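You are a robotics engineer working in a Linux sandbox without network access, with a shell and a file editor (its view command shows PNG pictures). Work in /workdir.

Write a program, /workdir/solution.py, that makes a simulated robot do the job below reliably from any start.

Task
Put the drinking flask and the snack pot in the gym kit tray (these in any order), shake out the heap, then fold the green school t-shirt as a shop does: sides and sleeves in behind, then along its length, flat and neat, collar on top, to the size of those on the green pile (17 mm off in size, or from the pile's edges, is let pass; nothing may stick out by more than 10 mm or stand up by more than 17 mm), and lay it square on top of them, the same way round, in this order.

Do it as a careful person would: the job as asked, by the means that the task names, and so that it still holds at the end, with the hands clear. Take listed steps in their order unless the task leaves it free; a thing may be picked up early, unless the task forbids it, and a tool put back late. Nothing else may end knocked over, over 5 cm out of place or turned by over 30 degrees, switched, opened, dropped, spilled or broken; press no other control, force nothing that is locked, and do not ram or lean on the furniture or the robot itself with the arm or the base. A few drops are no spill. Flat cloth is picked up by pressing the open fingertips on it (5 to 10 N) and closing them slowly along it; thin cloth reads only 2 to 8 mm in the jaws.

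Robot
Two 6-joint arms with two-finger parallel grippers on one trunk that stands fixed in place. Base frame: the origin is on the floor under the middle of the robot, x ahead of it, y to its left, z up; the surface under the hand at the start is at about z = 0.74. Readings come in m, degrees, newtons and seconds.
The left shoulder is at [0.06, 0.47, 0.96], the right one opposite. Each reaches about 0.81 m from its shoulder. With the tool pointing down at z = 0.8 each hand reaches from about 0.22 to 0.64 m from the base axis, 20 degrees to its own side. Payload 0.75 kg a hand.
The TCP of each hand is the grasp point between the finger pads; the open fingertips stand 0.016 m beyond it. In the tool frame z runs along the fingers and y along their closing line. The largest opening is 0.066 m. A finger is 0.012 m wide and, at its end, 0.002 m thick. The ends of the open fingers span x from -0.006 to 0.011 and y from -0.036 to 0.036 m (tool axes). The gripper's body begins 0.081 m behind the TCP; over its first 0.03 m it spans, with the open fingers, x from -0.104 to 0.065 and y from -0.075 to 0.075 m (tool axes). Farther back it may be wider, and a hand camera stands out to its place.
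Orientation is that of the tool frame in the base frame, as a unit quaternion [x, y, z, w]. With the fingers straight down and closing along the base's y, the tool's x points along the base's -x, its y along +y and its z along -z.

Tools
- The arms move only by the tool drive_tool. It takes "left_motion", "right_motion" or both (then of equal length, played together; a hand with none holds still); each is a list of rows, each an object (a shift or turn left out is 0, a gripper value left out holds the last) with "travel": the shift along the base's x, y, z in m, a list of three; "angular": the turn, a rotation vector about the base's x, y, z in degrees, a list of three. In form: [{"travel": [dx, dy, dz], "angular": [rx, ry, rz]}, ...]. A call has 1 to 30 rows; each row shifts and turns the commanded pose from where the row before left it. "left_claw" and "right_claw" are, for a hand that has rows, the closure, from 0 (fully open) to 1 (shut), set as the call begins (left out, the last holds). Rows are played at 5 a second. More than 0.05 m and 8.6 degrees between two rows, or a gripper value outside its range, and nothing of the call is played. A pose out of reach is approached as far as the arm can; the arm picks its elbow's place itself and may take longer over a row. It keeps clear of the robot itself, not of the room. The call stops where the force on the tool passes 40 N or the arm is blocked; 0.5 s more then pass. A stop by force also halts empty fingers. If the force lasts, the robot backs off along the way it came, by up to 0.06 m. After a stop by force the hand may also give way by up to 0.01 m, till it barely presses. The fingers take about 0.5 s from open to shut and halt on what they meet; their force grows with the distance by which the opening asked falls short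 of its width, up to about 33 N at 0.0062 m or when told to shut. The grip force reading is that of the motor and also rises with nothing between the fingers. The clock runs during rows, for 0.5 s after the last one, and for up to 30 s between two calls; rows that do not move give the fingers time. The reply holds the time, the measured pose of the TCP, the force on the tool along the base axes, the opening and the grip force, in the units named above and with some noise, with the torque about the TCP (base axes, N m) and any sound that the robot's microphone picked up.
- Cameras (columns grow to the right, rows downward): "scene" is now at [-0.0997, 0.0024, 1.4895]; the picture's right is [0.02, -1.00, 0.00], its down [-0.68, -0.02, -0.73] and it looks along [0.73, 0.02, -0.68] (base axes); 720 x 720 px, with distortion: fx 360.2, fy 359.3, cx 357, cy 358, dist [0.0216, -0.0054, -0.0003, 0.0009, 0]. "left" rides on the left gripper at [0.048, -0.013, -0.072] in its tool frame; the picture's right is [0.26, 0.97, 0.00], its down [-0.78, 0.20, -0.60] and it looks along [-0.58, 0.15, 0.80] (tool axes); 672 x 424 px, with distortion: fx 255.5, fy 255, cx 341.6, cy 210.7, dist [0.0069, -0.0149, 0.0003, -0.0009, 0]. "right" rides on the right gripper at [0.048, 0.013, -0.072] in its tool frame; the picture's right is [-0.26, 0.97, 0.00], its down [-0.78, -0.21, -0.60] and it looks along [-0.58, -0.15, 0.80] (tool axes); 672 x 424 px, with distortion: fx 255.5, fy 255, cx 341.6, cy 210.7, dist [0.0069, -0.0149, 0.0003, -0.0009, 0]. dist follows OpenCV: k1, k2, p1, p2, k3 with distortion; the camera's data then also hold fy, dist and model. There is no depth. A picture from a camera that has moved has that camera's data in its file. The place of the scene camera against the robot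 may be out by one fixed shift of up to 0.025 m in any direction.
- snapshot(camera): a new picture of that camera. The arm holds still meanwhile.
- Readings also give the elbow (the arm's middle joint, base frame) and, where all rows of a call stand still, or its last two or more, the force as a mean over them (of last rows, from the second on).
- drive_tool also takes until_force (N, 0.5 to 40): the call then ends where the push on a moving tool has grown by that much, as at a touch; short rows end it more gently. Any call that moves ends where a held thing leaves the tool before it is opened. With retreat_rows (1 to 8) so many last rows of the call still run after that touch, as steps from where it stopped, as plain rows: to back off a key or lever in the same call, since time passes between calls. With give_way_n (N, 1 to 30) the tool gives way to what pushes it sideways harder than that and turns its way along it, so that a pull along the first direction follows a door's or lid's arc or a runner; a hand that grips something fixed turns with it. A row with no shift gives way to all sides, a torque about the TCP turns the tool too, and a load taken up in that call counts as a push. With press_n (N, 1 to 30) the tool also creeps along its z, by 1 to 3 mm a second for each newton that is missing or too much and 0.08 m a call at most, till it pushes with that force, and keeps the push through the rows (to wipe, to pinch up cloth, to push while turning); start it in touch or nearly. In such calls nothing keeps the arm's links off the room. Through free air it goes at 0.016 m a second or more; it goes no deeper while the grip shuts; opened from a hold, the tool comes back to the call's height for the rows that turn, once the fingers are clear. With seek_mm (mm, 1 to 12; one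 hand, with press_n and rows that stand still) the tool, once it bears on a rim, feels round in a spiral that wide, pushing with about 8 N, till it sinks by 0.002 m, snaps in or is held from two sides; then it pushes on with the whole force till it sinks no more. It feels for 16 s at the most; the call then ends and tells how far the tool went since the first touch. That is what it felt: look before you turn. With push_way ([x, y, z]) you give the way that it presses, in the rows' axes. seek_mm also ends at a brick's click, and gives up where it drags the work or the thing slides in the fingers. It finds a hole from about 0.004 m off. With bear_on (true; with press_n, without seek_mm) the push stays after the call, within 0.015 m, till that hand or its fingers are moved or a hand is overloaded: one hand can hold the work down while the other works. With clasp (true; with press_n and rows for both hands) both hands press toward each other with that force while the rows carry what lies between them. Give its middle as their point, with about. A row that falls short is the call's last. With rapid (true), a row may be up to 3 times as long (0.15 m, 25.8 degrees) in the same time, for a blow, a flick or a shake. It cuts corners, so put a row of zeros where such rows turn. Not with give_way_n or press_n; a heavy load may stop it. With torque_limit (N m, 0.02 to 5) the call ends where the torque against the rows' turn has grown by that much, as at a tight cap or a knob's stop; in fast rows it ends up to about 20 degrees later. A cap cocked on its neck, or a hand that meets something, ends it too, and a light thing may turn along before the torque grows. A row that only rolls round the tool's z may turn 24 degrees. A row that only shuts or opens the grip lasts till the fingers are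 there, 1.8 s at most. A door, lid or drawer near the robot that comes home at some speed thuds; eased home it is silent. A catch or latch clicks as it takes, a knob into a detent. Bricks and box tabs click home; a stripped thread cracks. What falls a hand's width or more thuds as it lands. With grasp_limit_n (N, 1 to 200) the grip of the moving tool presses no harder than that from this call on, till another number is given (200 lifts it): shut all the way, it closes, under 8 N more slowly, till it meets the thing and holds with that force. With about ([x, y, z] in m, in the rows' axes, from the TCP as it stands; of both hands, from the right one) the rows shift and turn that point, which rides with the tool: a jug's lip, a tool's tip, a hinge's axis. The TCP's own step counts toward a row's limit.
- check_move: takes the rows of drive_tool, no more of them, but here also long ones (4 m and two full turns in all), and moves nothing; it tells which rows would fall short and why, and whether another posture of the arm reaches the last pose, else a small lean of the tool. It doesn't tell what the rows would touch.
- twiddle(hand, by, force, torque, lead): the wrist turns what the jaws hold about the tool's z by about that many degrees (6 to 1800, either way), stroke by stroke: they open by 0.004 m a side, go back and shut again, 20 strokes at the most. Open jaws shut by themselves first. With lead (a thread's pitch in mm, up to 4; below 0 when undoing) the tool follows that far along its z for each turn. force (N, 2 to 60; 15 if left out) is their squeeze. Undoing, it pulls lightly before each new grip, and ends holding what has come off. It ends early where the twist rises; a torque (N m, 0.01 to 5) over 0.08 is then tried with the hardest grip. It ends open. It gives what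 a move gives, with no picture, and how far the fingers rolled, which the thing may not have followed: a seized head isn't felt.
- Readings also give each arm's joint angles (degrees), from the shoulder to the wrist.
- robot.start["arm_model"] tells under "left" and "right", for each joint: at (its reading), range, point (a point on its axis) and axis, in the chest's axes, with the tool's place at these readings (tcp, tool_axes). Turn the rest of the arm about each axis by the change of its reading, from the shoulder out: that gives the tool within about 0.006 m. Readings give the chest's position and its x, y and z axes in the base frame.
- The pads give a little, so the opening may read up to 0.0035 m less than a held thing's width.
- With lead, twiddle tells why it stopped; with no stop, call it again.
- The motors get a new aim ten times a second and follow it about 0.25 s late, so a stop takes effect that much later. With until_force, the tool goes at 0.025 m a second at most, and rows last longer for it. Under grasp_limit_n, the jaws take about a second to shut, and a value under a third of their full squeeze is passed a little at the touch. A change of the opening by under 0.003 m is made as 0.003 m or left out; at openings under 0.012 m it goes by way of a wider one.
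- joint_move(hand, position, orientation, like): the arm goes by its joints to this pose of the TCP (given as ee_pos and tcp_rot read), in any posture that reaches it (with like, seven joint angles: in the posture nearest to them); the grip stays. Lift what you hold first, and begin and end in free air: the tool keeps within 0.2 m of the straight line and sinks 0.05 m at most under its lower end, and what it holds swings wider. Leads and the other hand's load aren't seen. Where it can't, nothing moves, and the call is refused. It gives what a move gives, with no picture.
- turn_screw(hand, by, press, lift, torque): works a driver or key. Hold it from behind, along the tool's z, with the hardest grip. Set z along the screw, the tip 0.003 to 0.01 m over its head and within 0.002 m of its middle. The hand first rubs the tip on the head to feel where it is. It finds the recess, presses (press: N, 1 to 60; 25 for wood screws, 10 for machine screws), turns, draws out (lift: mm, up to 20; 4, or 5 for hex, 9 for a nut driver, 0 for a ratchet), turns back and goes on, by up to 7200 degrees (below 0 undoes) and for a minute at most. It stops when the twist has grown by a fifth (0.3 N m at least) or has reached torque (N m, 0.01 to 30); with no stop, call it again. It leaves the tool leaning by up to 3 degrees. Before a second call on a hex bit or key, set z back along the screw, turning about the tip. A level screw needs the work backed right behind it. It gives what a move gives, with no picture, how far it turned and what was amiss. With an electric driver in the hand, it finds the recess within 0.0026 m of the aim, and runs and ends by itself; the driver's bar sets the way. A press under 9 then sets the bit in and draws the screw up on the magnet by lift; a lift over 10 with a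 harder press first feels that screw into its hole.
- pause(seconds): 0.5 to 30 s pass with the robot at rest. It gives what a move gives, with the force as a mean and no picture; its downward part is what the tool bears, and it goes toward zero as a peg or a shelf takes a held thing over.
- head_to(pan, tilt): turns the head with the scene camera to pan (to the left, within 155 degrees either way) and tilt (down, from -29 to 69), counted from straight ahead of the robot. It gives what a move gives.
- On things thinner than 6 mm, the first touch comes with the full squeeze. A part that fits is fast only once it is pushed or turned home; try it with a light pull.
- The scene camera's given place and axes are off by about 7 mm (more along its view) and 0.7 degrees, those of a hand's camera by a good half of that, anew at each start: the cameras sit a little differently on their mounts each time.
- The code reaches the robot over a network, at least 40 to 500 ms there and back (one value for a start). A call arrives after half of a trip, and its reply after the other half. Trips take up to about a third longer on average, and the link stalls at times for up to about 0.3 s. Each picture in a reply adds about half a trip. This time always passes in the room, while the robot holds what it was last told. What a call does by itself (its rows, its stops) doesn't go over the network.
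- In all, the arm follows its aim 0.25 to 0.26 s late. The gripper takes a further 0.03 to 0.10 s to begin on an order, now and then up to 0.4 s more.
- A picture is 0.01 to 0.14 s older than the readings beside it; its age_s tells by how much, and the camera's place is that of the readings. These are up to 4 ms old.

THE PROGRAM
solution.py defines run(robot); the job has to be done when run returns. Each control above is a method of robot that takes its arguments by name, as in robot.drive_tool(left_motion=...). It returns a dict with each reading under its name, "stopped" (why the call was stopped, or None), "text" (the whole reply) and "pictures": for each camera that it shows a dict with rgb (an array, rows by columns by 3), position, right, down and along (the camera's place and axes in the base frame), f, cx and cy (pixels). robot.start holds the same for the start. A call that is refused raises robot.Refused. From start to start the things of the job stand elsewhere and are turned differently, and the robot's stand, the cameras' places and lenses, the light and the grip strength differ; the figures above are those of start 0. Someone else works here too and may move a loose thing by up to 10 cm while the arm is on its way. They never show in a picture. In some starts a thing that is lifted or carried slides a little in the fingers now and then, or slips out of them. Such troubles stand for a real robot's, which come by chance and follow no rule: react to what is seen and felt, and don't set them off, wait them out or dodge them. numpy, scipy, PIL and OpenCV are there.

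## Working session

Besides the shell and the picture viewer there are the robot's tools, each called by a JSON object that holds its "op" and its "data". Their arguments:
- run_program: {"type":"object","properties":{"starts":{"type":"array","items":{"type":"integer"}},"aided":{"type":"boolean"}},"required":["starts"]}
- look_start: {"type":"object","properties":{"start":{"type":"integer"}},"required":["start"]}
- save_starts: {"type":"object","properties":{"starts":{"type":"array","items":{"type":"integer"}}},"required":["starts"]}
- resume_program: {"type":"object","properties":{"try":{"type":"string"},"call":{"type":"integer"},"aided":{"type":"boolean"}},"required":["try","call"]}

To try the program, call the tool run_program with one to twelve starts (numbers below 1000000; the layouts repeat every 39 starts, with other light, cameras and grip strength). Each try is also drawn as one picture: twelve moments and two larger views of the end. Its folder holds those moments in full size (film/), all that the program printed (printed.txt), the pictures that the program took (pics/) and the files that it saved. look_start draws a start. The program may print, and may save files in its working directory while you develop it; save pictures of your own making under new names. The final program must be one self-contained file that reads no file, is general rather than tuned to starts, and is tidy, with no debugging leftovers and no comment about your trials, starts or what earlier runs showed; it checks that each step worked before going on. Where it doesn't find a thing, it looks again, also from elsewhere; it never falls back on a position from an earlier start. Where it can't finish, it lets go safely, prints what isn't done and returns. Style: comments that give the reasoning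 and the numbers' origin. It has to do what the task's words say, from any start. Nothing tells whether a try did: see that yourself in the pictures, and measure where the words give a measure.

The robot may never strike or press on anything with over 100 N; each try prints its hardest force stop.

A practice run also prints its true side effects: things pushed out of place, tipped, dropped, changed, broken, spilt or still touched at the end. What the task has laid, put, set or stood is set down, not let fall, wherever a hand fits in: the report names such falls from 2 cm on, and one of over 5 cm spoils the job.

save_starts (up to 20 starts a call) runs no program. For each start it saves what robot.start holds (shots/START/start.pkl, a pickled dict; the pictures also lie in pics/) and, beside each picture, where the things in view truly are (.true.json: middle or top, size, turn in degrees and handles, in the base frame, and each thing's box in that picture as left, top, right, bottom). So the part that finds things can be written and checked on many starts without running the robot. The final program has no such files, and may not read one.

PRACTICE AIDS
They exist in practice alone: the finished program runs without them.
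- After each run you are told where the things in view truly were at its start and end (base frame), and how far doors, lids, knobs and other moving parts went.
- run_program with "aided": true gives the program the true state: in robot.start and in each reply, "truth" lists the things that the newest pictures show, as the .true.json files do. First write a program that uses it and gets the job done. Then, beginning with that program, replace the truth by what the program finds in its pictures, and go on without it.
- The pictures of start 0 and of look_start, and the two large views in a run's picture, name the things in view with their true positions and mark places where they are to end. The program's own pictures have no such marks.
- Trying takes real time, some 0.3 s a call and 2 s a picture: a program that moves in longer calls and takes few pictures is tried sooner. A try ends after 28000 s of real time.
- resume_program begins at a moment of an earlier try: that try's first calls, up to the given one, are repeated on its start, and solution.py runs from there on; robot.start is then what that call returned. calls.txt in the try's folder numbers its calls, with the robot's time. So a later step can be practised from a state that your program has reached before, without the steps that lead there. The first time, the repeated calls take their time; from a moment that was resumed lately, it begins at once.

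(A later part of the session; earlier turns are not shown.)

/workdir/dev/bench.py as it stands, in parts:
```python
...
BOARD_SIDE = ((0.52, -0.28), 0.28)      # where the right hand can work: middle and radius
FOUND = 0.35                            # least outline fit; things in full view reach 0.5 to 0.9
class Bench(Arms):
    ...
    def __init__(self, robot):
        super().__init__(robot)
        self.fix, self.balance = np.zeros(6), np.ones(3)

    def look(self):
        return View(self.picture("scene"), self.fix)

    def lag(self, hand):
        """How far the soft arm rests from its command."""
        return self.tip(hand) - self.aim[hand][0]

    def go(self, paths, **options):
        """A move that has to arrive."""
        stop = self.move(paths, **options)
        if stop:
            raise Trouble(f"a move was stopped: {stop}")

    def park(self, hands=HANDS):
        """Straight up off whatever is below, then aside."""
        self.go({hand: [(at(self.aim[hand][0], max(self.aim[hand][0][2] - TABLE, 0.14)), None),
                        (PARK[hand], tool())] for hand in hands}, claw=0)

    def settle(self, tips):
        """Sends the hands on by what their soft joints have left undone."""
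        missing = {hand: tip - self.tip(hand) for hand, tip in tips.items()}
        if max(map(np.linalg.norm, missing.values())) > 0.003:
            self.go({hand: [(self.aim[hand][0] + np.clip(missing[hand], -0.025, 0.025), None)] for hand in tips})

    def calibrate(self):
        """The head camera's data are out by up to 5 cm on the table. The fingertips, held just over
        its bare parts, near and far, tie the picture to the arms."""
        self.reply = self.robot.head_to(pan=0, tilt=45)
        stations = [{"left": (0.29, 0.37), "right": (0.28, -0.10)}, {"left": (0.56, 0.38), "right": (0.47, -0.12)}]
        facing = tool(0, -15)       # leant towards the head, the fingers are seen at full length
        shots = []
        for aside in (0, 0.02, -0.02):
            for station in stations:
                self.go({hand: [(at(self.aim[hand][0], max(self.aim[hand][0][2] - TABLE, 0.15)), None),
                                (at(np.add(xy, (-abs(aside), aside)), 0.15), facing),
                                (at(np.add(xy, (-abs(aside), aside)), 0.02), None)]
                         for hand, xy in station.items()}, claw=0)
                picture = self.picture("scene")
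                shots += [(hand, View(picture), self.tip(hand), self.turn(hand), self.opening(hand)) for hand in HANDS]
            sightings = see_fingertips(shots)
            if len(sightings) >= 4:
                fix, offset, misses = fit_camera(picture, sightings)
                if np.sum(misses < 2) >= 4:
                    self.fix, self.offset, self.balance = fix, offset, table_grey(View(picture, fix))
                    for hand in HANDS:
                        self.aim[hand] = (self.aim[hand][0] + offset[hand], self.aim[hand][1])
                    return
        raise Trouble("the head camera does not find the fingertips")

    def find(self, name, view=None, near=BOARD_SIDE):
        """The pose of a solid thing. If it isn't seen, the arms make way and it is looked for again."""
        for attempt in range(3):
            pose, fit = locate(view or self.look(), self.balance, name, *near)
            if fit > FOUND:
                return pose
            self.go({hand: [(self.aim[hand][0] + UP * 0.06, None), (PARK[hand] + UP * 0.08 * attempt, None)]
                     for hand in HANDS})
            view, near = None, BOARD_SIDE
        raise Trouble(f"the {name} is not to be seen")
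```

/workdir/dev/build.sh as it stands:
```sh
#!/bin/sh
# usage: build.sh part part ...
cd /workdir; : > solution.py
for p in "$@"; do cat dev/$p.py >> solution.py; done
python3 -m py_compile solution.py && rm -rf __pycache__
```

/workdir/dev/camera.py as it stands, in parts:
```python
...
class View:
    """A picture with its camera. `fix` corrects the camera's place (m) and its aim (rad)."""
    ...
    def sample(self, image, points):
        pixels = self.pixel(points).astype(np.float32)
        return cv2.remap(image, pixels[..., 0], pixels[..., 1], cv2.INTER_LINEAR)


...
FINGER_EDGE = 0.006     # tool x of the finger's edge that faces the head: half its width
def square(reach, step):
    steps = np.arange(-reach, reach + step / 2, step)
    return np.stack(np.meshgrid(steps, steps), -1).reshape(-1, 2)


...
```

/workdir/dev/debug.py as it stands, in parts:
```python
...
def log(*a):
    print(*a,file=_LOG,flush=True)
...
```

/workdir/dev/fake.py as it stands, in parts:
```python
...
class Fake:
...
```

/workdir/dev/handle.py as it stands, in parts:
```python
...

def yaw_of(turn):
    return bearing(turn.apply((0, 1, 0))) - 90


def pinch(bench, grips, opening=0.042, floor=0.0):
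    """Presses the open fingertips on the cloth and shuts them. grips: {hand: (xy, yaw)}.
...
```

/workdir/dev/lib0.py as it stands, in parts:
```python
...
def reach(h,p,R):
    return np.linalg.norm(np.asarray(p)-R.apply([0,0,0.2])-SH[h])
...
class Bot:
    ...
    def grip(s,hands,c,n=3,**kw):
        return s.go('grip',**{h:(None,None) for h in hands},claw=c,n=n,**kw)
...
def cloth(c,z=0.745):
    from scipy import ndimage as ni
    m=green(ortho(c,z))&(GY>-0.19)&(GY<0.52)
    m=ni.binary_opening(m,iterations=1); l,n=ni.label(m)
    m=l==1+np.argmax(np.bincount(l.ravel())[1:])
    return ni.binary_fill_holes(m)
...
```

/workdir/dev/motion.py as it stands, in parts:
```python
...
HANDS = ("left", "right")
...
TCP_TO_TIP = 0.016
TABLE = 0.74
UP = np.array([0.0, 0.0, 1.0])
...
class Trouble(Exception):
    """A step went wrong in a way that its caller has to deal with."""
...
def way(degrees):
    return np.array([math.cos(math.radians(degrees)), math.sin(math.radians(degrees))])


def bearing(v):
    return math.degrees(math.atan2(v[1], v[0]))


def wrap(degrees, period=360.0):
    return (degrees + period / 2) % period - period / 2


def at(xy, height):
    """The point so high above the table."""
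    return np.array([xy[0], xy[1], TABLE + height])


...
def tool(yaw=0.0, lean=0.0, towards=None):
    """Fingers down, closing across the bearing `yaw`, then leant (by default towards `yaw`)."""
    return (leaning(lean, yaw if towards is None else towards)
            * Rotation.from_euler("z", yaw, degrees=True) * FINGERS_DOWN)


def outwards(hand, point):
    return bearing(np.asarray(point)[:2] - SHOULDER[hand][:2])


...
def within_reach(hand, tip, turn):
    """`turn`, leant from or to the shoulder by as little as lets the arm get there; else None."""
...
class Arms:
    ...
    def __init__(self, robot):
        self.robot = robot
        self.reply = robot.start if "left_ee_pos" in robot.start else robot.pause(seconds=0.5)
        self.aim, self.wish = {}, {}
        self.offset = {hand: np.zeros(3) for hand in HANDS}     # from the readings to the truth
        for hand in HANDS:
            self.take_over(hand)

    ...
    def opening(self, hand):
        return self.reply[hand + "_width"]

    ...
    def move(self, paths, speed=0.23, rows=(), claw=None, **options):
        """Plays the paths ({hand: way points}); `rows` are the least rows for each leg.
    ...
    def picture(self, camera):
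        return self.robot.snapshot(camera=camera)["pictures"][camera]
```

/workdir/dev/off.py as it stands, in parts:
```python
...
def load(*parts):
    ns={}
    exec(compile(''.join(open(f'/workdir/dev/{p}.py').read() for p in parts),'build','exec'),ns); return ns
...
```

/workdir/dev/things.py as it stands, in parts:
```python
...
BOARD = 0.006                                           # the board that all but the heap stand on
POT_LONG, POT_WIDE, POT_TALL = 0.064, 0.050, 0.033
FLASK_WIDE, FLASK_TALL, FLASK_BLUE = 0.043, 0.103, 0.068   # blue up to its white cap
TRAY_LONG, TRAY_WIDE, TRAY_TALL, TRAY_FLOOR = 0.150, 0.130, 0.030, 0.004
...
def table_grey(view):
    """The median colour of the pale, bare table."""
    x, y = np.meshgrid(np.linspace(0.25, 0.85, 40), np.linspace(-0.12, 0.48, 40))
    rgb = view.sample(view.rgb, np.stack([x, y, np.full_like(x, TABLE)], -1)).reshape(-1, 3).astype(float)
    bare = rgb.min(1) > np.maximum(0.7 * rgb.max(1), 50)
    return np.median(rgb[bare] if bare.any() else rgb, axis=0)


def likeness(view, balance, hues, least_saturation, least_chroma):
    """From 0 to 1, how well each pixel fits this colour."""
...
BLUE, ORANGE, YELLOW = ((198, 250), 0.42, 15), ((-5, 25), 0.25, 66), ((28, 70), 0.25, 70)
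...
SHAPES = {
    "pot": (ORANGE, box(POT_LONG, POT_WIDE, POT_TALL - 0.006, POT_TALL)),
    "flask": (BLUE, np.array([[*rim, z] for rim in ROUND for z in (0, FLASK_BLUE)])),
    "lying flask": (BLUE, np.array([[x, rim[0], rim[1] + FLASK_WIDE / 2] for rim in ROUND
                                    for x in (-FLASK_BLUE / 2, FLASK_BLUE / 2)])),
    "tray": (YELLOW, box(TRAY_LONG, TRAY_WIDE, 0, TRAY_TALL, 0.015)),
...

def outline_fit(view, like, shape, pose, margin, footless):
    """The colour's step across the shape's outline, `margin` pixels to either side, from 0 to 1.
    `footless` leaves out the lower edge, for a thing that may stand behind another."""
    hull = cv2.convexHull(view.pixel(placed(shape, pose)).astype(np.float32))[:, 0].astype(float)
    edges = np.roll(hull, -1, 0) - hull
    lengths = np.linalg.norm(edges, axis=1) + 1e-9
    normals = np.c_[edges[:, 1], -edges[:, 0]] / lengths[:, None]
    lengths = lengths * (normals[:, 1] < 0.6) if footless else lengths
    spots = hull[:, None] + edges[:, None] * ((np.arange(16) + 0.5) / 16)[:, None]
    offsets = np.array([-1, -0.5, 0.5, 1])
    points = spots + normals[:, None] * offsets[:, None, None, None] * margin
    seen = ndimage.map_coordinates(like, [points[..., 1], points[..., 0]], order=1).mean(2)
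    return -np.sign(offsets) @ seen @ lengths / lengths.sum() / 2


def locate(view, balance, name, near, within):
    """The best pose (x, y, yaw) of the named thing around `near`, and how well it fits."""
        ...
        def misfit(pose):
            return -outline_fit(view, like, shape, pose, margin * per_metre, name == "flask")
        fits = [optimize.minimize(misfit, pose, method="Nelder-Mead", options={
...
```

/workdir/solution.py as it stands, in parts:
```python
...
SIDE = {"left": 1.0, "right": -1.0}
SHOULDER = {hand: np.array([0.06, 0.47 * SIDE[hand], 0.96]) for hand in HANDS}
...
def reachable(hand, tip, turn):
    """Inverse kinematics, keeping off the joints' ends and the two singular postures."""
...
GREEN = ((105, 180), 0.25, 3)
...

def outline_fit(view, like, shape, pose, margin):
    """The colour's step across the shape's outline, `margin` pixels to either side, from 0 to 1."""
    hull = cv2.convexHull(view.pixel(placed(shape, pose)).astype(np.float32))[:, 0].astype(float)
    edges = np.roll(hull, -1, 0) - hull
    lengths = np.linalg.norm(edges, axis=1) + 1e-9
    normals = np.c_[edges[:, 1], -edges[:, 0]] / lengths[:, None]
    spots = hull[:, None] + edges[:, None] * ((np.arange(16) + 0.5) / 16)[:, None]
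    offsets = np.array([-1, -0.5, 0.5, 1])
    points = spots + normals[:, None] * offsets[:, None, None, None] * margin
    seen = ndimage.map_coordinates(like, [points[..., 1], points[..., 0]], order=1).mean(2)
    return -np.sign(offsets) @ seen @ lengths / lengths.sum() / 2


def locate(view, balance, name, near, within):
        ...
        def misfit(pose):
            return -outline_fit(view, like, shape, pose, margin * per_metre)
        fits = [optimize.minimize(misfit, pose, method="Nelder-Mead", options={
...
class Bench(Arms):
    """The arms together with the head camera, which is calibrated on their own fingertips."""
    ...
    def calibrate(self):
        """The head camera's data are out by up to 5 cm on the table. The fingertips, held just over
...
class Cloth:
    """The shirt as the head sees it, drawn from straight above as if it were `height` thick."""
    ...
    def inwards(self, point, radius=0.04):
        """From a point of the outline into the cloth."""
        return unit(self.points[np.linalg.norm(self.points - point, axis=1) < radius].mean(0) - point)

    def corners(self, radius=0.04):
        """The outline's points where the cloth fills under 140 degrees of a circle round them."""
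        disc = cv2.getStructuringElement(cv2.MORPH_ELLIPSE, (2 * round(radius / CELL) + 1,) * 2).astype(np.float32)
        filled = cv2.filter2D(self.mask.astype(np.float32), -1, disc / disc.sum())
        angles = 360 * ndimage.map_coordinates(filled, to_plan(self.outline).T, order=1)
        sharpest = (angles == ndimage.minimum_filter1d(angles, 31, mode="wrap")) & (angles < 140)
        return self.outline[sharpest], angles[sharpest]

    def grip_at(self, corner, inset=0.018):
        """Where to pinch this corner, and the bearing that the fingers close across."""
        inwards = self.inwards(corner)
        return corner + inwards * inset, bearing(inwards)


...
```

```bash
cd /workdir/dev; python3 - <<'E'
s=open('things.py').read()
s=s.replace('''def outline_fit(view, like, shape, pose, margin, footless):
    """The colour's step across the shape's outline, `margin` pixels to either side, from 0 to 1.
    `footless` leaves out the lower edge, for a thing that may stand behind another."""''','''def outline_fit(view, like, shape, pose, margin):
    """The colour's step across the shape's outline, `margin` pixels to either side, from 0 to 1."""''')
s=s.replace('''    lengths = lengths * (normals[:, 1] < 0.6) if footless else lengths
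''','')
s=s.replace("margin * per_metre, name == \"flask\")","margin * per_metre)")
open('things.py','w').write(s)

s=open('bench.py').read()
s=s[:s.index('    def settle')]+s[s.index('    def calibrate'):]
s=s.replace('''        self.fix, self.balance = np.zeros(6), np.ones(3)
''','''        self.fix, self.balance, self.hand_balance = np.zeros(6), np.ones(3), np.ones(3)
''')
s=s.replace('''                    for hand in HANDS:
                        self.aim[hand] = (self.aim''','''                    self.hand_balance = table_grey(View(self.picture("right")))
                    for hand in HANDS:
                        self.aim[hand] = (self.aim''')
s=s.replace('''    def find(self, name, view=None, near=BOARD_SIDE):''','''    def find(self, name, view=None, near=BOARD_SIDE, least=FOUND):''').replace("if fit > FOUND:","if fit > least:")
s+='''
    def see_from_hand(self, hand, colour, around):
        """Where the open or holding hand's own camera sees the middle of this colour, near the point
        `around` and on its level; None if it doesn't. The gap between the fingers, found in the same
        picture, takes out the error of the camera's mount."""
        view, turn = View(self.picture(hand), np.r_[self.offset[hand], 0, 0, 0]), self.turn(hand)
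        if self.opening(hand) > 0.06:
            across = np.linspace(-0.044, 0.044, 177)
            line = self.tip(hand) + turn.apply(np.c_[0 * across - FINGER_EDGE, across, 0 * across - 0.012])
            rise = ndimage.gaussian_filter1d(np.log(view.sample(view.rgb, line[None])[0].max(1) + 20.0), 2, order=1)
            view.place -= turn.apply((0, (across[np.argmax(rise[:45])] + across[132 + np.argmin(rise[132:])]) / 2, 0))
        ground = np.asarray(around) + np.c_[square(0.06, 0.002), np.zeros(61 * 61)]
        weights = view.sample(likeness(view, self.hand_balance, *colour), ground[None])[0]
        return weights @ ground / weights.sum() if weights.sum() > 60 else None
'''
open('bench.py','w').write(s)
E
cat > stow.py <<'E'


# ----------------------------------------------------------------------------------------------
# The flask and the pot go in the tray
# ----------------------------------------------------------------------------------------------
# For each thing: its width in the jaws, the height of the grip, the height of its colour's top, and
# its place in the tray (ahead, left). So staggered, the two leave room for the open fingers and
# neither hides the other from the head.
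STOWED = {"pot": (POT_WIDE, 0.024, POT_TALL, (-0.024, -0.008)),
          "flask": (FLASK_WIDE, 0.052, FLASK_BLUE, (0.036, 0.024))}
STOW_LEAN = 22          # lifts the far side of the gripper's body over the flask
OVER_ALL = 0.15         # fingertips this high clear the flask and hide nothing below from the head
CARRY = 0.045           # clears the tray's wall, and is less than a harmful fall
RISING_LAG = 0.017      # a rising arm comes to rest about this much below its command
GLIMPSED = 0.15         # least outline fit of a thing that is tipped or half hidden


def turned(offset, yaw):
    return offset[0] * way(yaw) + offset[1] * way(yaw + 90)


def in_tray(pose, tray):
    ahead, left = turned(pose[:2] - tray[:2], -tray[2])
    return abs(ahead) < TRAY_LONG / 2 and abs(left) < TRAY_WIDE / 2


def stow(bench, hand="right"):
    """Ends only when both are seen in the tray, with the hand away."""
    for attempt in range(8):
        bench.park()
        view = bench.look()
        tray = bench.find("tray", view)
        poses = {name: bench.find(name, view, least=GLIMPSED) for name in STOWED}
        left_out = [name for name in STOWED if not in_tray(poses[name], tray)]
        if not left_out:
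            return
        for name in left_out:
            taken = take(bench, hand, name, poses[name])
            if taken:
                set_down(bench, hand, name, *taken)
            back = bench.tip(hand) - bench.turn(hand).apply(UP) * 0.08
            bench.go({hand: [(back, None), (at(back, OVER_ALL + RISING_LAG), None)]}, claw=None if taken else 0)
            if not taken:
                break
    raise Trouble("the flask and the pot are not both in the tray")


def take(bench, hand, name, pose):
    """Grips the thing and returns its pose and the tray's, or None. Both are looked for once more
    from above the thing, as someone may have moved them."""
    width, grip_height, top, _ = STOWED[name]
    for attempt in range(4):
        yaw = outwards(hand, pose) if name == "flask" else pose[2]
        turn = within_reach(hand, at(pose, 0.06), tool(yaw, STOW_LEAN))
        if turn is None:
            raise Trouble(f"the {name} is out of reach")
        along, across = turn.apply(UP), turn.apply((0, 1, 0))
        tip = at(pose, BOARD + grip_height) + along * TCP_TO_TIP
        above = tip + along * (TABLE + OVER_ALL - tip[2]) / along[2]
        bench.go({hand: [(above, turn)]}, claw=0)
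        view = bench.look()
        before, pose, tray = pose, bench.find(name, view, least=GLIMPSED), bench.find("tray", view)
        if (np.linalg.norm(pose[:2] - before[:2]) < 0.012 and np.allclose(bench.aim[hand][0], above)
                and (name == "flask" or abs(wrap(pose[2] - yaw, 180)) < 10)):
            break
    else:
        return None
    tip[:2] += pose[:2] - before[:2]
    # The fingers pass the thing by 8 mm a side, so the hand's camera lines them up from just above it.
    close = tip + along * (TABLE + BOARD + top + 0.018 - tip[2]) / along[2]
    if bench.move({hand: [(close - bench.lag(hand) * (1, 1, 0), None)]}, speed=0.15):
        return None
    seen = bench.see_from_hand(hand, SHAPES[name][0], at(pose, BOARD + top - (0.02 if name == "flask" else 0)))
    if seen is None:
        return None
    log('   hand sees',np.round((seen-at(pose,0))[:2]*1000,1),'lateral',round((seen - tip) @ across*1000,1))
    tip += across * ((seen - tip) @ across)
    aside = across * ((tip - bench.tip(hand)) @ across)
    stop = bench.move({hand: [(bench.aim[hand][0] + aside, None), (tip - bench.lag(hand) * (1, 1, 0), None)]}, speed=0.08)
    off = bench.tip(hand) - tip
    if stop or off[2] > 0.012 or abs(off @ across) > 0.008:       # a finger has landed on it
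        return None
    bench.go({hand: [(None, None)]}, claw=1)
    return (pose, tray) if abs(bench.opening(hand) - width) < 0.007 else None


def set_down(bench, hand, name, pose, tray):
    """Carries the held thing low over the wall and stands it in its place."""
    width, _, top, place = STOWED[name]
    gripped, turn = bench.tip(hand), bench.aim[hand][1]
    if bench.move({hand: [(gripped + UP * (CARRY + RISING_LAG), None)]}, speed=0.12):
        return
    high = gripped[2] + CARRY - bench.lag(hand)[2]
    for attempt in range(3):
        if name == "pot":
            turn = Rotation.from_euler("z", tray[2] - yaw_of(turn), degrees=True) * turn
        spot = tray[:2] + turned(place, tray[2]) + gripped[:2] - pose[:2]
        if bench.move({hand: [(np.r_[bench.aim[hand][0][:2], high], None), (np.r_[spot, high], turn)]}, speed=0.12):
            return
        # The hand hides much of the tray now, so only a clear sight of it elsewhere counts.
        seen, fit = locate(bench.look(), bench.balance, "tray", tray, 0.13)
        if fit < FOUND or np.linalg.norm(seen[:2] - tray[:2]) < 0.012:
            break
        tray = seen
    if name == "pot":                   # slid along the fingers, it would come down on the wall
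        expected = at(pose, BOARD + top) + bench.tip(hand) - gripped
        seen = bench.see_from_hand(hand, ORANGE, expected)
        log('   held', seen is not None and np.round((seen-expected)*1000,1))
        if seen is not None and np.linalg.norm(seen - expected) > 0.015:
            spot -= (seen - expected)[:2]
    floor = np.r_[spot, gripped[2] + TRAY_FLOOR - 0.003] - bench.lag(hand) * (1, 1, 0)
    for attempt in range(3):
        # The arm lags as it sinks, so it is sent on by what is missing, till the floor stops it.
        if bench.move({hand: [(np.r_[floor[:2], bench.aim[hand][0][2]], None), (floor, None)]}, speed=0.08):
            return
        missing = bench.tip(hand)[2] - gripped[2] - TRAY_FLOOR
        if missing < 0.003:
            break
        floor = floor - UP * min(missing, 0.006)
    bench.go({hand: [(None, None)]}, claw=1 - (width + 0.013) / 0.066)
E
python3 - <<'E'
s=open('/workdir/dev/motion.py').read()
s=s.replace('''def outwards(hand, point):''','''def yaw_of(turn):
    return bearing(turn.apply((0, 1, 0))) - 90


def outwards(hand, point):''')
open('/workdir/dev/motion.py','w').write(s)
E
cat fake.py; cat /tmp/t/dry.py
```

```text
"""kinematic stand-in, to catch refusals and reach errors before spending simulator time"""
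import numpy as np, pickle
from scipy.spatial.transform import Rotation as Ro
class Fake:
    class Refused(Exception): pass
    def __init__(s,start=0,pic=None):
        s.start=pickle.load(open(f'/workdir/shots/{start}/start.pkl','rb')); s.r=dict(s.start); s.pic=pic; s.n=0
    def _r(s): s.r=dict(s.r); s.r['text']=''; s.n+=1; return s.r
    def head_to(s,**k): return s._r()
    def pause(s,**k): return s._r()
    def snapshot(s,camera): return dict(pictures={camera:s.pic or s.start['pictures'][camera]})
    def drive_tool(s,**k):
        f=3 if k.get('rapid') else 1; s.r=dict(s.r)
        for h in ('left','right'):
            if h+'_motion' not in k: continue
            m=k[h+'_motion']; assert 1<=len(m)<=30
            p=np.array(s.r[h+'_ee_pos']); R=Ro.from_quat(s.r[h+'_tcp_rot'])
            for row in m:
                assert np.linalg.norm(row['travel'])<=0.05*f and np.linalg.norm(row['angular'])<=8.6*f,row
                p=p+row['travel']; R=Ro.from_rotvec(row['angular'],degrees=True)*R
            s.r[h+'_ee_pos']=list(p); s.r[h+'_tcp_rot']=list(R.as_quat())
            if h+'_claw' in k: s.r[h+'_width']=max(0.066*(1-k[h+'_claw']),0.003)
        s.r['clock']+=len(m)*0.2+0.8
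        return s._r()
import sys; sys.path[:0]=['/workdir/dev','/workdir']; sys.dont_write_bytecode=True
import solution,fake,cam,pickle
from solution import *
def cal(s): s.balance=table_grey(s.look())
solution.Bench.calibrate=cal
solution.stow=lambda b:b.park()
F=fake.Fake(); b=Bench(F); b.calibrate(); b.park()
c=Cloth(b.look(),b.balance,np.array([.39,-.29,0])); print(c.area,c.corners())
pinch(b,{'left':((.41,.24),-80)}); draw_out(b); pinch(b,{'right':((.45,-.06),100)}); spread(b); let_go(b,HANDS)
pinch(b,{'left':((.25,-.17),30),'right':((.62,-.1),140)}); spread(b,.37,.09); let_go(b,HANDS)
pinch(b,{'left':((.62,.1),170),'right':((.25,-.1),40)}); spread(b,.37,-.09); let_go(b,HANDS)
```

```bash
cd /workdir/dev; cat > handle.py <<'E'


# ----------------------------------------------------------------------------------------------
# Handling cloth
# ----------------------------------------------------------------------------------------------
NEAR_EDGE = 0.25        # nearer than this, an upright gripper would meet the robot's own platform
HOLDS = 0.0012          # empty jaws read 0, a good pinch of this shirt 2 to 6 mm
PRESS = {"press_n": 7, "push_way": [0, 0, -1]}


def pinch_turn(hand, xy, yaw, least_lean=0):
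    """The tool's turn for a pinch: both fingertips level, closing as nearly across `yaw` as the
    reach allows. None if it is out of reach."""
    out = outwards(hand, xy)
    yaw = out + wrap(yaw - out, 180)
    for steepest in (25, 50):
        for share in np.linspace(0, 1, 7):
            for lean in range(least_lean, steepest + 1, 2):
                turn = tool(yaw + (out - yaw) * share, lean)
                if (xy[0] > NEAR_EDGE + 0.002 * lean * way(yaw_of(turn))[0]
                        and all(reachable(hand, at(xy, height), turn) for height in (-0.01, 0.02))):
                    return turn
    return None


def pinch(bench, grips, opening=0.042, floor=0.0, least_lean=0):
    """Presses the open fingertips on the cloth and shuts them. grips: {hand: (xy, yaw)}.
    Returns the hands that hold cloth."""
    turns = {hand: pinch_turn(hand, *grip, least_lean) for hand, grip in grips.items()}
    if None in turns.values():
        raise Trouble("the cloth is out of reach")
    spots = {hand: at(grip[0], floor) for hand, grip in grips.items()}
    bench.go({hand: [(at(bench.aim[hand][0], max(bench.aim[hand][0][2] - TABLE, 0.09)), None),
                     (spots[hand] + UP * 0.1, turns[hand]), (spots[hand] + UP * 0.03, None)] for hand in grips},
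             claw=1 - opening / 0.066)
    # The tips touch at a reading up to 7 mm off the table's height, so the last bit goes by feel.
    bench.move({hand: [(spots[hand] + UP * 0.008 - bench.lag(hand), None)] for hand in grips}, speed=0.06)
    still = {hand: [(None, None)] for hand in grips}
    bench.move(still, rows=[6], **PRESS)
    bench.move(still, claw=1, **PRESS)
    for hand in grips:      # the command has crept on to some 8 mm under the tips
        bench.aim[hand] = (np.r_[bench.aim[hand][0][:2], bench.tip(hand)[2] - 0.008], bench.aim[hand][1])
    return holding(bench, grips)


def holding(bench, hands=HANDS):
    return [hand for hand in hands if HOLDS < bench.opening(hand) < 0.025]


def aloft(hand, xy, height):
    """A way point whose tool leans outwards the more the higher and farther it is, which keeps the
    wrist bent by some 35 degrees and the elbow well short of straight."""
    lean = 115 * height + 120 * max(np.linalg.norm(xy - SHOULDER[hand][:2]) - 0.52, 0)
    return at(xy, height), tool(outwards(hand, xy), lean)


def shake(bench, hands, times=2):
    return bench.move({hand: [(bench.aim[hand][0] - UP * 0.1, None), (None, None),
                              (bench.aim[hand][0], None), (None, None)] * times for hand in hands},
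                      speed=0.7, rapid=True)


def let_go(bench, hands):
    bench.go({hand: [(None, None)] for hand in hands}, claw=0.55)


def draw_out(bench, hand="left"):
    """Lifts the shirt by one point, shakes it and draws it across the table. What trails is the
    point farthest from the grip, so a corner of the hem or the end of a sleeve."""
    start, end = np.array([0.45, -0.04]), np.array([0.32, 0.42])

    def over(share, height):
        return aloft(hand, start + (end - start) * share, height)

    return (bench.move({hand: [(bench.aim[hand][0] + UP * 0.08, None), over(0.25, 0.56)]})
            or shake(bench, [hand])
            or bench.move({hand: [over(0, 0.54), over(0.08, 0.42), over(0.55, 0.17), over(1, 0.025)]}))


def abreast(ys, *stations):
    """Paths that keep each hand at its y. A station is (x, height), or one such for each hand."""
    return {hand: [aloft(hand, np.array([x, ys[hand]]), height)
                   for x, height in (station[hand] if isinstance(station, dict) else station for station in stations)]
            for hand in HANDS}


def hang(bench, ys, station):
    """Lifts the shirt by two points and shakes it out."""
    paths = abreast(ys, station)
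    return (bench.move({hand: [(bench.aim[hand][0] + UP * 0.08, None)] + paths[hand] for hand in HANDS})
            or shake(bench, HANDS))


def lay_by_ends(bench):
    """Held by two points half a metre apart, the shirt is shaken, flung forward and drawn in."""
    wide = np.linalg.norm(bench.tip("left") - bench.tip("right")) + 0.01
    ys = {"right": -0.11, "left": wide - 0.11}
    return (hang(bench, ys, (0.42, 0.46))
            or bench.move(abreast(ys, (0.58, 0.40), (0.55, 0.30), (0.48, 0.17), (0.38, 0.08), (NEAR_EDGE + 0.01, 0.02)),
                          speed=0.7, rows=[2, 2, 2, 3, 4], rapid=True))
E
cat > e8.py <<'E'


def print_faces_robot(bench, view):
    """Whether the sun shows on the shirt that hangs between the hands."""
    left, right = bench.tip("left"), bench.tip("right")
    share, drop = np.meshgrid(np.linspace(-0.25, 1.25, 110), np.linspace(0.05, 0.33, 70))
    sheet = right + (left - right) * share[..., None] - UP * drop[..., None]
    green = ndimage.binary_fill_holes(view.sample(likeness(view, bench.balance, *GREEN), sheet) > 0.5)
    yellow = view.sample(likeness(view, bench.balance, (35, 85), 0.3, 20), sheet) > 0.5
    log('sun cells', (green & yellow).sum(), yellow.sum())
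    return (green & yellow).sum() > 25


def lay_by_side(bench, sleeve):
    hem = "left" if sleeve == "right" else "right"
    ys = {"right": -0.10, "left": 0.185} if hem == "right" else {"right": -0.015, "left": 0.27}

    def both(of_sleeve, of_hem):
        return {sleeve: of_sleeve, hem: of_hem}

    stop = hang(bench, ys, both((0.42, 0.58), (0.42, 0.50)))
    if stop: return None
    bench.move({hand: [(None, None)] for hand in HANDS}, rows=[2])
    face_down = print_faces_robot(bench, bench.look())
    stop = bench.move(abreast(ys, both((0.60, 0.47), (0.60, 0.39)), both((0.56, 0.38), (0.56, 0.30)),
                              both((0.44, 0.28), (0.44, 0.19)), both((0.24, 0.22), (0.255, 0.11))),
                      speed=0.7, rows=[2, 2, 2, 5], rapid=True)
    if stop: return None
    bench.look()
    stop = bench.move(abreast(ys, both((0.255, 0.14), (0.26, 0.06)), both((0.35, 0.10), (0.295, 0.045)),
                              both((0.41, 0.02), (0.325, 0.015))), speed=0.15)
    return None if stop else face_down


def far_corner(cloth, direction):
    return cloth.outline[np.argmax(cloth.outline @ way(direction))]


@guarded
def run(robot):
    b=Bench(robot)
    b.calibrate(); log('fix',np.round(b.fix*1000,1),{h:np.round(b.offset[h]*1000,1) for h in HANDS})
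    pickle.dump((b.fix,b.offset,b.balance,b.hand_balance),open('cal.pkl','wb'))
    try: stow(b)
    except Trouble as e: log('STOW FAILED',e); print('stow failed'); b.park()
    v=b.look(); pile=b.find('pile',v,((.38,-.31),.13)); log('PILE',pile)
    def see(h=0.005): return Cloth(b.look(),b.balance,pile,h)
    c=Cloth(v,b.balance,pile,0.012)
    C,A=c.corners(0.03); C=np.array([p for p in C if c.inwards(p)[0]>-0.6 and pinch_turn('left',*c.grip_at(p))])
    if not len(C): C=c.outline[[np.argmax(c.outline[:,1])]]
    tip=C[np.argmax(np.linalg.norm(C-c.middle,axis=1))]
    for k in range(3):
        log('ONE',np.round(tip,3))
        if pinch(b,{'left':c.grip_at(tip)}): draw_out(b)
        c=see(); here=b.tip('left')[:2]
        tip=c.outline[np.argmax(np.linalg.norm(c.outline-here,axis=1))]; L=np.linalg.norm(tip-here); log('strip',round(L,3))
        if L>0.43 and holding(b,['left']): break
        let_go(b,['left'])
    def must(hand,c,tip):
        for inset in (0.018,0.028):
            if pinch(b,{hand:c.grip_at(tip,inset)}): return
        raise Trouble('missed')
    must('right',c,tip)
    for k in range(2):
        stop=lay_by_ends(b); log('ENDS',stop)
        if stop or len(holding(b))<2: raise Trouble('lost')
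        c=see(); here=b.tip('right')[:2]
        C,A=c.corners(); far=[p for p in C if p[0]>0.42]; log('corners',np.round(C,3).tolist(),np.round(A))
        l,r=far_corner(c,30),far_corner(c,-30)
        if np.linalg.norm(l-r)>0.26 and min(l[0],r[0])>0.44: tip,sleeve=r,'right'
        else:
            tip=far_corner(c,0); sleeve='left' if np.linalg.norm(tip-here)<0.38 else None
        log('NEXT',np.round(tip,3),sleeve)
        let_go(b,['left']); must('left',c,tip)
        if sleeve: break
    for k in range(2):
        face=lay_by_side(b,sleeve); log('SIDE',sleeve,face); c=see()
        if face is None: raise Trouble('lost')
        let_go(b,HANDS); b.park(); c=see()
        if face: break
        s=SIDE[sleeve]; hem='left' if sleeve=='right' else 'right'
        if k==0:
            got=pinch(b,{sleeve:c.grip_at(far_corner(c,s*15)),hem:c.grip_at(far_corner(c,-s*60))})
            if len(got)<2: raise Trouble('missed')
    print('done',sleeve,face)
E
cd /workdir; dev/build.sh motion camera things bench stow cloth handle debug e8
cat > /tmp/t/dry.py <<'E'
import sys; sys.path[:0]=['/workdir/dev','/workdir']; sys.dont_write_bytecode=True
import solution,fake,cam,pickle
from solution import *
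def cal(s): s.balance=table_grey(s.look()); s.hand_balance=table_grey(View(s.picture('right')))
solution.Bench.calibrate=cal
F=fake.Fake(); b=Bench(F); b.calibrate(); b.park()
print(b.see_from_hand('right',ORANGE,at((.58,-.24),.04)))
b.see_from_hand=lambda h,c,a: a
for n in ('pot','flask'):
    p=b.find(n); t=b.find('tray'); take(b,'right',n,p); set_down(b,'right',n,p,t); b.park()
pinch(b,{'left':((.41,.24),-80)}); draw_out(b); pinch(b,{'right':((.45,-.06),100)}); lay_by_ends(b); let_go(b,['left'])
pinch(b,{'left':((.53,-.02),140)}); lay_by_side(b,'right'); let_go(b,HANDS); b.park()
pinch(b,{'left':((.6,.17),170),'right':((.52,-.1),140)}); lay_by_side(b,'left'); let_go(b,HANDS)
pinch(b,{'left':((.53,.27),-140),'right':((.6,-.02),170)})
E
cd /tmp/t; python3 dry.py | sed 's/e=\[[^]]*\]//g; s/F=\[[^]]*\]//g; s/  */ /g' | cut -c1-130 | tail -62
```

```text
 locate tray [ 0.631 -0.347 -2.506] q=0.56
[ 2| 20.6] take R [ 0.65 -0.236 0.89 ] l=25 w=66.0 
 pic ?
 locate flask [ 0.689 -0.221 2.713] q=0.62
 locate tray [ 0.631 -0.347 -2.506] q=0.56
[ 2| 22.0] take R [ 0.675 -0.227 0.832] l=25 w=66.0 
 hand sees [0. 0.] lateral 0.0
[ 2| 23.8] take R [ 0.695 -0.218 0.783] l=26 w=66.0 
[ 2| 24.8] take R [ 0.695 -0.218 0.783] l=26 w=3.0 
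[ 2| 26.2] set_down R [ 0.695 -0.218 0.845] l=28 w=3.0 
[ 2| 28.2] set_down R [ 0.674 -0.322 0.828] l=26 w=3.0 
 pic ?
 locate tray [ 0.631 -0.347 -2.506] q=0.56
[ 2| 29.8] set_down R [ 0.674 -0.322 0.784] l=26 w=3.0 
[ 2| 30.8] set_down R [ 0.674 -0.322 0.784] l=26 w=56.0 
[ 2| 33.8] park L [0.33 0.4 0.96] l=0 w=66.0 R [ 0.33 -0.42 0.96] l=0 w=66.0 
[ 2| 37.2] pinch L [0.41 0.24 0.77] l=0 w=42.0 
[ 2| 38.4] pinch L [0.41 0.24 0.748] l=0 w=42.0 
[ 2| 40.4] pinch L [0.41 0.24 0.748] l=0 w=42.0 
[ 2| 41.4] pinch L [0.41 0.24 0.748] l=0 w=3.0 
[ 2| 45.0] draw_out L [0.418 0.075 1.308] l=66 w=3.0 
[ 2| 47.4] shake L [0.418 0.075 1.308] l=66 w=3.0 
[ 2| 52.2] draw_out L [0.32 0.42 0.773] l=3 w=3.0 
[ 2| 56.0] pinch R [ 0.45 -0.06 0.77] l=0 w=42.0 
[ 2| 57.2] pinch R [ 0.45 -0.06 0.748] l=0 w=42.0 
[ 2| 59.2] pinch R [ 0.45 -0.06 0.748] l=0 w=42.0 
[ 2| 60.2] pinch R [ 0.45 -0.06 0.748] l=0 w=3.0 
[ 2| 63.2] hang L [0.42 0.398 1.208] l=53 w=3.0 R [ 0.42 -0.11 1.208] l=53 w=3.0 
[ 2| 65.6] shake L [0.42 0.398 1.208] l=53 w=3.0 R [ 0.42 -0.11 1.208] l=53 w=3.0 
[ 2| 69.0] lay_by_ends L [0.26 0.398 0.768] l=2 w=3.0 R [ 0.26 -0.11 0.768] l=2 w=3.0 
[ 2| 70.0] let_go L [0.26 0.398 0.768] l=2 w=29.7 
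[ 2| 73.8] pinch L [ 0.53 -0.02 0.778] l=26 w=42.0 
[ 2| 75.2] pinch L [ 0.53 -0.02 0.748] l=26 w=42.0 
[ 2| 77.2] pinch L [ 0.53 -0.02 0.748] l=26 w=42.0 
[ 2| 78.2] pinch L [ 0.53 -0.02 0.748] l=26 w=3.0 
[ 2| 81.8] hang L [0.42 0.27 1.248] l=57 w=3.0 R [ 0.42 -0.015 1.328] l=74 w=3.0 
[ 2| 84.2] shake L [0.42 0.27 1.248] l=57 w=3.0 R [ 0.42 -0.015 1.328] l=74 w=3.0 
[ 2| 85.4] lay_by_side L [0.42 0.27 1.248] l=57 w=3.0 R [ 0.42 -0.015 1.328] l=74 w=3.0 
 pic ?
sun cells 0 5
[ 2| 88.4] lay_by_side L [0.255 0.27 0.858] l=13 w=3.0 R [ 0.24 -0.015 0.968] l=25 w=3.0 
 pic ?
[ 2| 91.4] lay_by_side L [0.325 0.27 0.763] l=2 w=3.0 R [ 0.41 -0.015 0.768] l=9 w=3.0 
[ 2| 92.4] let_go L [0.325 0.27 0.763] l=2 w=29.7 R [ 0.41 -0.015 0.768] l=9 w=29.7 
[ 2| 95.8] park L [0.33 0.4 0.968] l=0 w=66.0 R [ 0.33 -0.42 0.968] l=0 w=66.0 
[ 2| 99.0] pinch L [0.6 0.17 0.778] l=10 w=42.0 R [ 0.52 -0.1 0.778] l=4 w=42.0 
[ 2|100.4] pinch L [0.6 0.17 0.748] l=10 w=42.0 R [ 0.52 -0.1 0.748] l=4 w=42.0 
[ 2|102.4] pinch L [0.6 0.17 0.748] l=10 w=42.0 R [ 0.52 -0.1 0.748] l=4 w=42.0 
[ 2|103.4] pinch L [0.6 0.17 0.748] l=10 w=3.0 R [ 0.52 -0.1 0.748] l=4 w=3.0 
[ 2|107.0] hang L [0.42 0.185 1.328] l=67 w=3.0 R [ 0.42 -0.1 1.248] l=58 w=3.0 
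[ 2|109.4] shake L [0.42 0.185 1.328] l=67 w=3.0 R [ 0.42 -0.1 1.248] l=58 w=3.0 
[ 2|110.6] lay_by_side L [0.42 0.185 1.328] l=67 w=3.0 R [ 0.42 -0.1 1.248] l=58 w=3.0 
 pic ?
sun cells 0 72
[ 2|113.6] lay_by_side L [0.24 0.185 0.968] l=25 w=3.0 R [ 0.255 -0.1 0.858] l=13 w=3.0 
 pic ?
[ 2|116.6] lay_by_side L [0.41 0.185 0.768] l=2 w=3.0 R [ 0.325 -0.1 0.763] l=2 w=3.0 
[ 2|117.6] let_go L [0.41 0.185 0.768] l=2 w=29.7 R [ 0.325 -0.1 0.763] l=2 w=29.7 
[ 2|121.2] pinch L [0.53 0.27 0.778] l=0 w=42.0 R [ 0.6 -0.02 0.778] l=46 w=42.0 
[ 2|122.6] pinch L [0.53 0.27 0.748] l=0 w=42.0 R [ 0.6 -0.02 0.748] l=46 w=42.0 
[ 2|124.6] pinch L [0.53 0.27 0.748] l=0 w=42.0 R [ 0.6 -0.02 0.748] l=46 w=42.0 
[ 2|125.6] pinch L [0.53 0.27 0.748] l=0 w=3.0 R [ 0.6 -0.02 0.748] l=46 w=3.0 
```

```bash
cd /tmp/t; python3 dry.py | sed 's/e=\[[^]]*\]//g; s/F=\[[^]]*\]//g; s/  */ /g' | cut -c1-130 | head -8; cd /workdir; python3 - <<'E'
import json,glob,numpy as np
for d in sorted(glob.glob('shots/*'),key=lambda p:int(p.split('/')[-1]))[:14]:
    t=json.load(open(glob.glob(d+'/pics/*scene*.true.json')[0])); t=t if isinstance(t,list) else t.get('things',t)
    s=[x for x in t if 'school' in x['name']][0]
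    print(d[6:],np.round((np.array(s['own_corners'])[:,:2]-s['centre'][:2])*100).astype(int).tolist())
E
```

```text
 pic ?
 pic ?
[ 0| 2.6] park L [0.33 0.4 0.96] l=0 w=66.0 R [ 0.33 -0.42 0.96] l=0 w=66.0 
 pic ?
None
 pic ?
 locate pot [ 0.593 -0.216 -2.767] q=0.82
 pic ?
0 [[8, 0], [1, 0], [-5, 10], [5, -8]]
1 [[1, 4], [3, -1], [1, -12], [-6, 4]]
2 [[1, 4], [3, -1], [1, -12], [-6, 4]]
3 [[-1, -4], [-3, 1], [-1, 12], [6, -4]]
4 [[-8, 0], [-1, 0], [5, -10], [-6, 8]]
5 [[8, 1], [1, 0], [-5, 10], [5, -8]]
6 [[-8, 0], [-1, 0], [5, -10], [-6, 8]]
7 [[1, 4], [3, -1], [1, -12], [-6, 4]]
8 [[-1, -4], [-3, 1], [-1, 12], [6, -4]]
9 [[-1, -4], [-3, 1], [-1, 12], [6, -4]]
10 [[8, 0], [1, 0], [-5, 10], [5, -8]]
11 [[1, 4], [3, -1], [1, -12], [-6, 4]]
12 [[8, 0], [1, 0], [-5, 10], [5, -8]]
13 [[8, 0], [1, 0], [-5, 10], [5, -8]]
```

{"op": "run_program", "data": {"starts": [39,40,42,43,58,74], "aided": true}}

```text
start 39: the program ran to its end; ended at 142 s after 83 calls; force stops 0; side effects: none; picture: runs/012_start39/film.png
truly, at the start (base frame, m): drinking flask middle [0.669, -0.246, 0.797], turned -93.0 degrees; gym tray top [0.62, -0.371, 0.75], turned -93.0 degrees; snack pot middle [0.581, -0.242, 0.762], turned -93.0 degrees; green school t-shirt middle [0.457, 0.141, 0.772], its own corners (two of the hem, then the upper outer ends) [[0.536, 0.145, 0.741], [0.464, 0.137, 0.741], [0.408, 0.239, 0.741], [0.512, 0.064, 0.741]], the middle of its top edge [0.373, 0.163, 0.745], 21% lying open; folded green t-shirt middle [0.385, -0.311, 0.777], turned -92.0 degrees; folded green t-shirt middle [0.395, -0.31, 0.756], turned -94.0 degrees; pile board middle [0.485, -0.312, 0.743], turned -93.0 degrees; gym kit tray middle [0.62, -0.371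, 0.761], turned -93.0 degrees
truly, at the end (base frame, m): drinking flask middle [0.662, -0.347, 0.801], turned -93.0 degrees; gym tray top [0.62, -0.371, 0.75], turned -93.0 degrees; snack pot middle [0.606, -0.378, 0.766], turned -93.0 degrees; green school t-shirt middle [0.32, 0.08, 0.748], its own corners (two of the hem, then the upper outer ends) [[0.418, -0.104, 0.755], [0.287, -0.067, 0.746], [0.37, 0.135, 0.746], [0.444, 0.227, 0.743]], the middle of its top edge [0.289, 0.265, 0.747], 50% lying open; folded green t-shirt middle [0.385, -0.311, 0.777], turned -92.0 degrees; folded green t-shirt middle [0.395, -0.31, 0.756], turned -94.0 degrees; pile board middle [0.485, -0.312, 0.743], turned -93.0 degrees; gym kit tray middle [0.62, -0.371, 0.761], turned -93.0 degrees
done left True

start 40: the program ran to its end; ended at 151 s after 72 calls; force stops 0; side effects: gym tee is still touched; picture: runs/012_start40/film.png
truly, at the start (base frame, m): drinking flask middle [0.671, -0.233, 0.797], turned -92.0 degrees; gym tray top [0.625, -0.359, 0.75], turned -92.0 degrees; snack pot middle [0.583, -0.231, 0.762], turned -92.0 degrees; green school t-shirt middle [0.46, 0.163, 0.774], its own corners (two of the hem, then the upper outer ends) [[0.467, 0.207, 0.741], [0.487, 0.157, 0.742], [0.469, 0.048, 0.741], [0.402, 0.203, 0.741]], the middle of its top edge [0.459, 0.133, 0.796], 18% lying open; folded green t-shirt middle [0.389, -0.305, 0.777], turned -90.0 degrees
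truly, at the end (base frame, m): drinking flask middle [0.668, -0.321, 0.786], turned -73.0 degrees; gym tray top [0.625, -0.358, 0.75], turned -92.0 degrees; snack pot middle [0.59, -0.372, 0.766], turned -92.0 degrees; green school t-shirt middle [0.448, -0.082, 0.762], its own corners (two of the hem, then the upper outer ends) [[0.48, -0.173, 0.742], [0.261, -0.131, 0.758], [0.555, -0.171, 0.741], [0.457, -0.018, 0.741]], the middle of its top edge [0.43, -0.1, 0.742], 27% lying open; folded green t-shirt middle [0.399, -0.302, 0.756], turned -93.0 degrees; folded green t-shirt middle [0.389, -0.305, 0.777], turned -90.0 degrees; pile board middle [0.489, -0.303, 0.743], turned -92.0 degrees; gym kit tray middle [0.625, -0.358, 0.761], turned -92.0 degrees
ERR Trouble('lost')

start 42: the program ran to its end; ended at 139 s after 83 calls; force stops 0; side effects: none; picture: runs/012_start42/film.png
truly, at the start (base frame, m): drinking flask middle [0.649, -0.24, 0.797], turned -89.0 degrees; gym tray top [0.609, -0.368, 0.75], turned -89.0 degrees; snack pot middle [0.561, -0.242, 0.762], turned -89.0 degrees; green school t-shirt middle [0.46, 0.137, 0.774], its own corners (two of the hem, then the upper outer ends) [[0.453, 0.093, 0.741], [0.433, 0.143, 0.742], [0.45, 0.253, 0.741], [0.518, 0.097, 0.741]], the middle of its top edge [0.46, 0.167, 0.796], 18% lying open; folded green t-shirt middle [0.37, -0.325, 0.777], turned -88.0 degrees; folded green t-shirt middle [0.38, -0.32, 0.756], turned -90.0 degrees; pile board middle [0.47, -0.318, 0.743], turned -89.0 degrees; gym kit tray middle [0.609, -0.368, 0.761], turned -89.0 degrees
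truly, at the end (base frame, m): drinking flask middle [0.648, -0.343, 0.801], turned -89.0 degrees; gym tray top [0.609, -0.37, 0.75], turned -89.0 degrees; snack pot middle [0.593, -0.38, 0.766], turned -89.0 degrees; green school t-shirt middle [0.333, 0.057, 0.75], its own corners (two of the hem, then the upper outer ends) [[0.442, 0.24, 0.742], [0.32, 0.284, 0.742], [0.389, -0.031, 0.748], [0.466, -0.08, 0.742]], the middle of its top edge [0.278, -0.06, 0.751], 52% lying open; folded green t-shirt middle [0.37, -0.325, 0.777], turned -88.0 degrees; folded green t-shirt middle [0.38, -0.32, 0.756], turned -90.0 degrees; pile board middle [0.47, -0.318, 0.743], turned -89.0 degrees; gym kit tray middle [0.609, -0.37, 0.761], turned -89.0 degrees
done right False

start 43: the program ran to its end; ended at 152 s after 85 calls; force stops 0; side effects: none; picture: runs/012_start43/film.png
truly, at the start (base frame, m): drinking flask middle [0.646, -0.21, 0.797], turned -85.0 degrees; gym tray top [0.614, -0.34, 0.75], turned -85.0 degrees; snack pot middle [0.558, -0.217, 0.762], turned -85.0 degrees; green school t-shirt middle [0.463, 0.159, 0.772], its own corners (two of the hem, then the upper outer ends) [[0.384, 0.155, 0.741], [0.456, 0.163, 0.741], [0.512, 0.061, 0.741], [0.408, 0.236, 0.741]], the middle of its top edge [0.547, 0.137, 0.745], 20% lying open; folded green t-shirt middle [0.373, -0.312, 0.777], turned -84.0 degrees; folded green t-shirt middle [0.385, -0.304, 0.756], turned -87.0 degrees; pile board middle [0.473, -0.299, 0.743], turned -85.0 degrees; gym kit tray middle [0.614, -0.34, 0.761], turned -85.0 degrees
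truly, at the end (base frame, m): drinking flask middle [0.646, -0.308, 0.801], turned -85.0 degrees; gym tray top [0.614, -0.34, 0.75], turned -85.0 degrees; snack pot middle [0.598, -0.351, 0.766], turned -85.0 degrees; green school t-shirt middle [0.333, 0.111, 0.752], its own corners (two of the hem, then the upper outer ends) [[0.321, -0.078, 0.745], [0.388, -0.075, 0.742], [0.466, 0.178, 0.741], [0.382, 0.191, 0.756]], the middle of its top edge [0.274, 0.252, 0.752], 43% lying open; folded green t-shirt middle [0.373, -0.312, 0.777], turned -84.0 degrees; folded green t-shirt middle [0.385, -0.304, 0.756], turned -87.0 degrees; pile board middle [0.473, -0.299, 0.743], turned -85.0 degrees; gym kit tray middle [0.614, -0.34, 0.761], turned -85.0 degrees
done left False

start 58: the program ran to its end; ended at 160 s after 83 calls; force stops 0; side effects: none; picture: runs/012_start58/film.png
truly, at the start (base frame, m): drinking flask middle [0.649, -0.21, 0.797], turned -86.0 degrees; gym tray top [0.616, -0.34, 0.75], turned -86.0 degrees; snack pot middle [0.561, -0.216, 0.762], turned -86.0 degrees; green school t-shirt middle [0.463, 0.159, 0.772], its own corners (two of the hem, then the upper outer ends) [[0.384, 0.155, 0.741], [0.456, 0.163, 0.741], [0.512, 0.061, 0.741], [0.408, 0.236, 0.741]], the middle of its top edge [0.547, 0.137, 0.745], 20% lying open; folded green t-shirt middle [0.375, -0.309, 0.777], turned -85.0 degrees; folded green t-shirt middle [0.387, -0.301, 0.756], turned -87.0 degrees; pile board middle [0.475, -0.297, 0.743], turned -86.0 degrees; gym kit tray middle [0.616, -0.34, 0.761], turned -86.0 degrees
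truly, at the end (base frame, m): drinking flask middle [0.653, -0.317, 0.801], turned -85.0 degrees; gym tray top [0.616, -0.34, 0.75], turned -86.0 degrees; snack pot middle [0.601, -0.361, 0.766], turned -89.0 degrees; green school t-shirt middle [0.326, 0.098, 0.751], its own corners (two of the hem, then the upper outer ends) [[0.296, -0.118, 0.747], [0.37, -0.108, 0.742], [0.462, 0.199, 0.746], [0.367, 0.193, 0.76]], the middle of its top edge [0.294, 0.269, 0.749], 45% lying open; folded green t-shirt middle [0.375, -0.309, 0.777], turned -85.0 degrees; folded green t-shirt middle [0.387, -0.301, 0.756], turned -87.0 degrees; pile board middle [0.475, -0.297, 0.743], turned -86.0 degrees; gym kit tray middle [0.616, -0.34, 0.761], turned -86.0 degrees
done left False

start 74: the program ran to its end; ended at 141 s after 81 calls; force stops 0; side effects: gym tee is still touched; picture: runs/012_start74/film.png
truly, at the start (base frame, m): drinking flask middle [0.65, -0.21, 0.797], turned -85.0 degrees; gym tray top [0.618, -0.34, 0.75], turned -85.0 degrees; snack pot middle [0.562, -0.217, 0.762], turned -85.0 degrees; green school t-shirt middle [0.46, 0.163, 0.774], its own corners (two of the hem, then the upper outer ends) [[0.467, 0.207, 0.741], [0.487, 0.157, 0.742], [0.469, 0.047, 0.741], [0.402, 0.203, 0.741]], the middle of its top edge [0.459, 0.133, 0.796], 18% lying open; folded green t-shirt middle [0.377, -0.312, 0.777], turned -84.0 degrees; folded green t-shirt middle [0.389, -0.304, 0.756], turned -87.0 degrees; pile board middle [0.477, -0.299, 0.743], turned -85.0 degrees; gym kit tray middle [0.618, -0.34, 0.761], turned -85.0 degrees
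truly, at the end (base frame, m): drinking flask middle [0.663, -0.296, 0.789], turned -74.0 degrees; gym tray top [0.618, -0.34, 0.75], turned -85.0 degrees; snack pot middle [0.586, -0.34, 0.766], turned -77.0 degrees; green school t-shirt middle [0.412, -0.108, 0.763], its own corners (two of the hem, then the upper outer ends) [[0.481, -0.134, 0.819], [0.276, -0.106, 0.768], [0.529, -0.137, 0.741], [0.389, 0.016, 0.749]], the middle of its top edge [0.408, -0.139, 0.749], 26% lying open; folded green t-shirt middle [0.389, -0.304, 0.756], turned -87.0 degrees; folded green t-shirt middle [0.377, -0.312, 0.777], turned -84.0 degrees; pile board middle [0.477, -0.299, 0.743], turned -85.0 degrees; gym kit tray middle [0.618, -0.34, 0.761], turned -85.0 degrees
ERR Trouble('lost')
```

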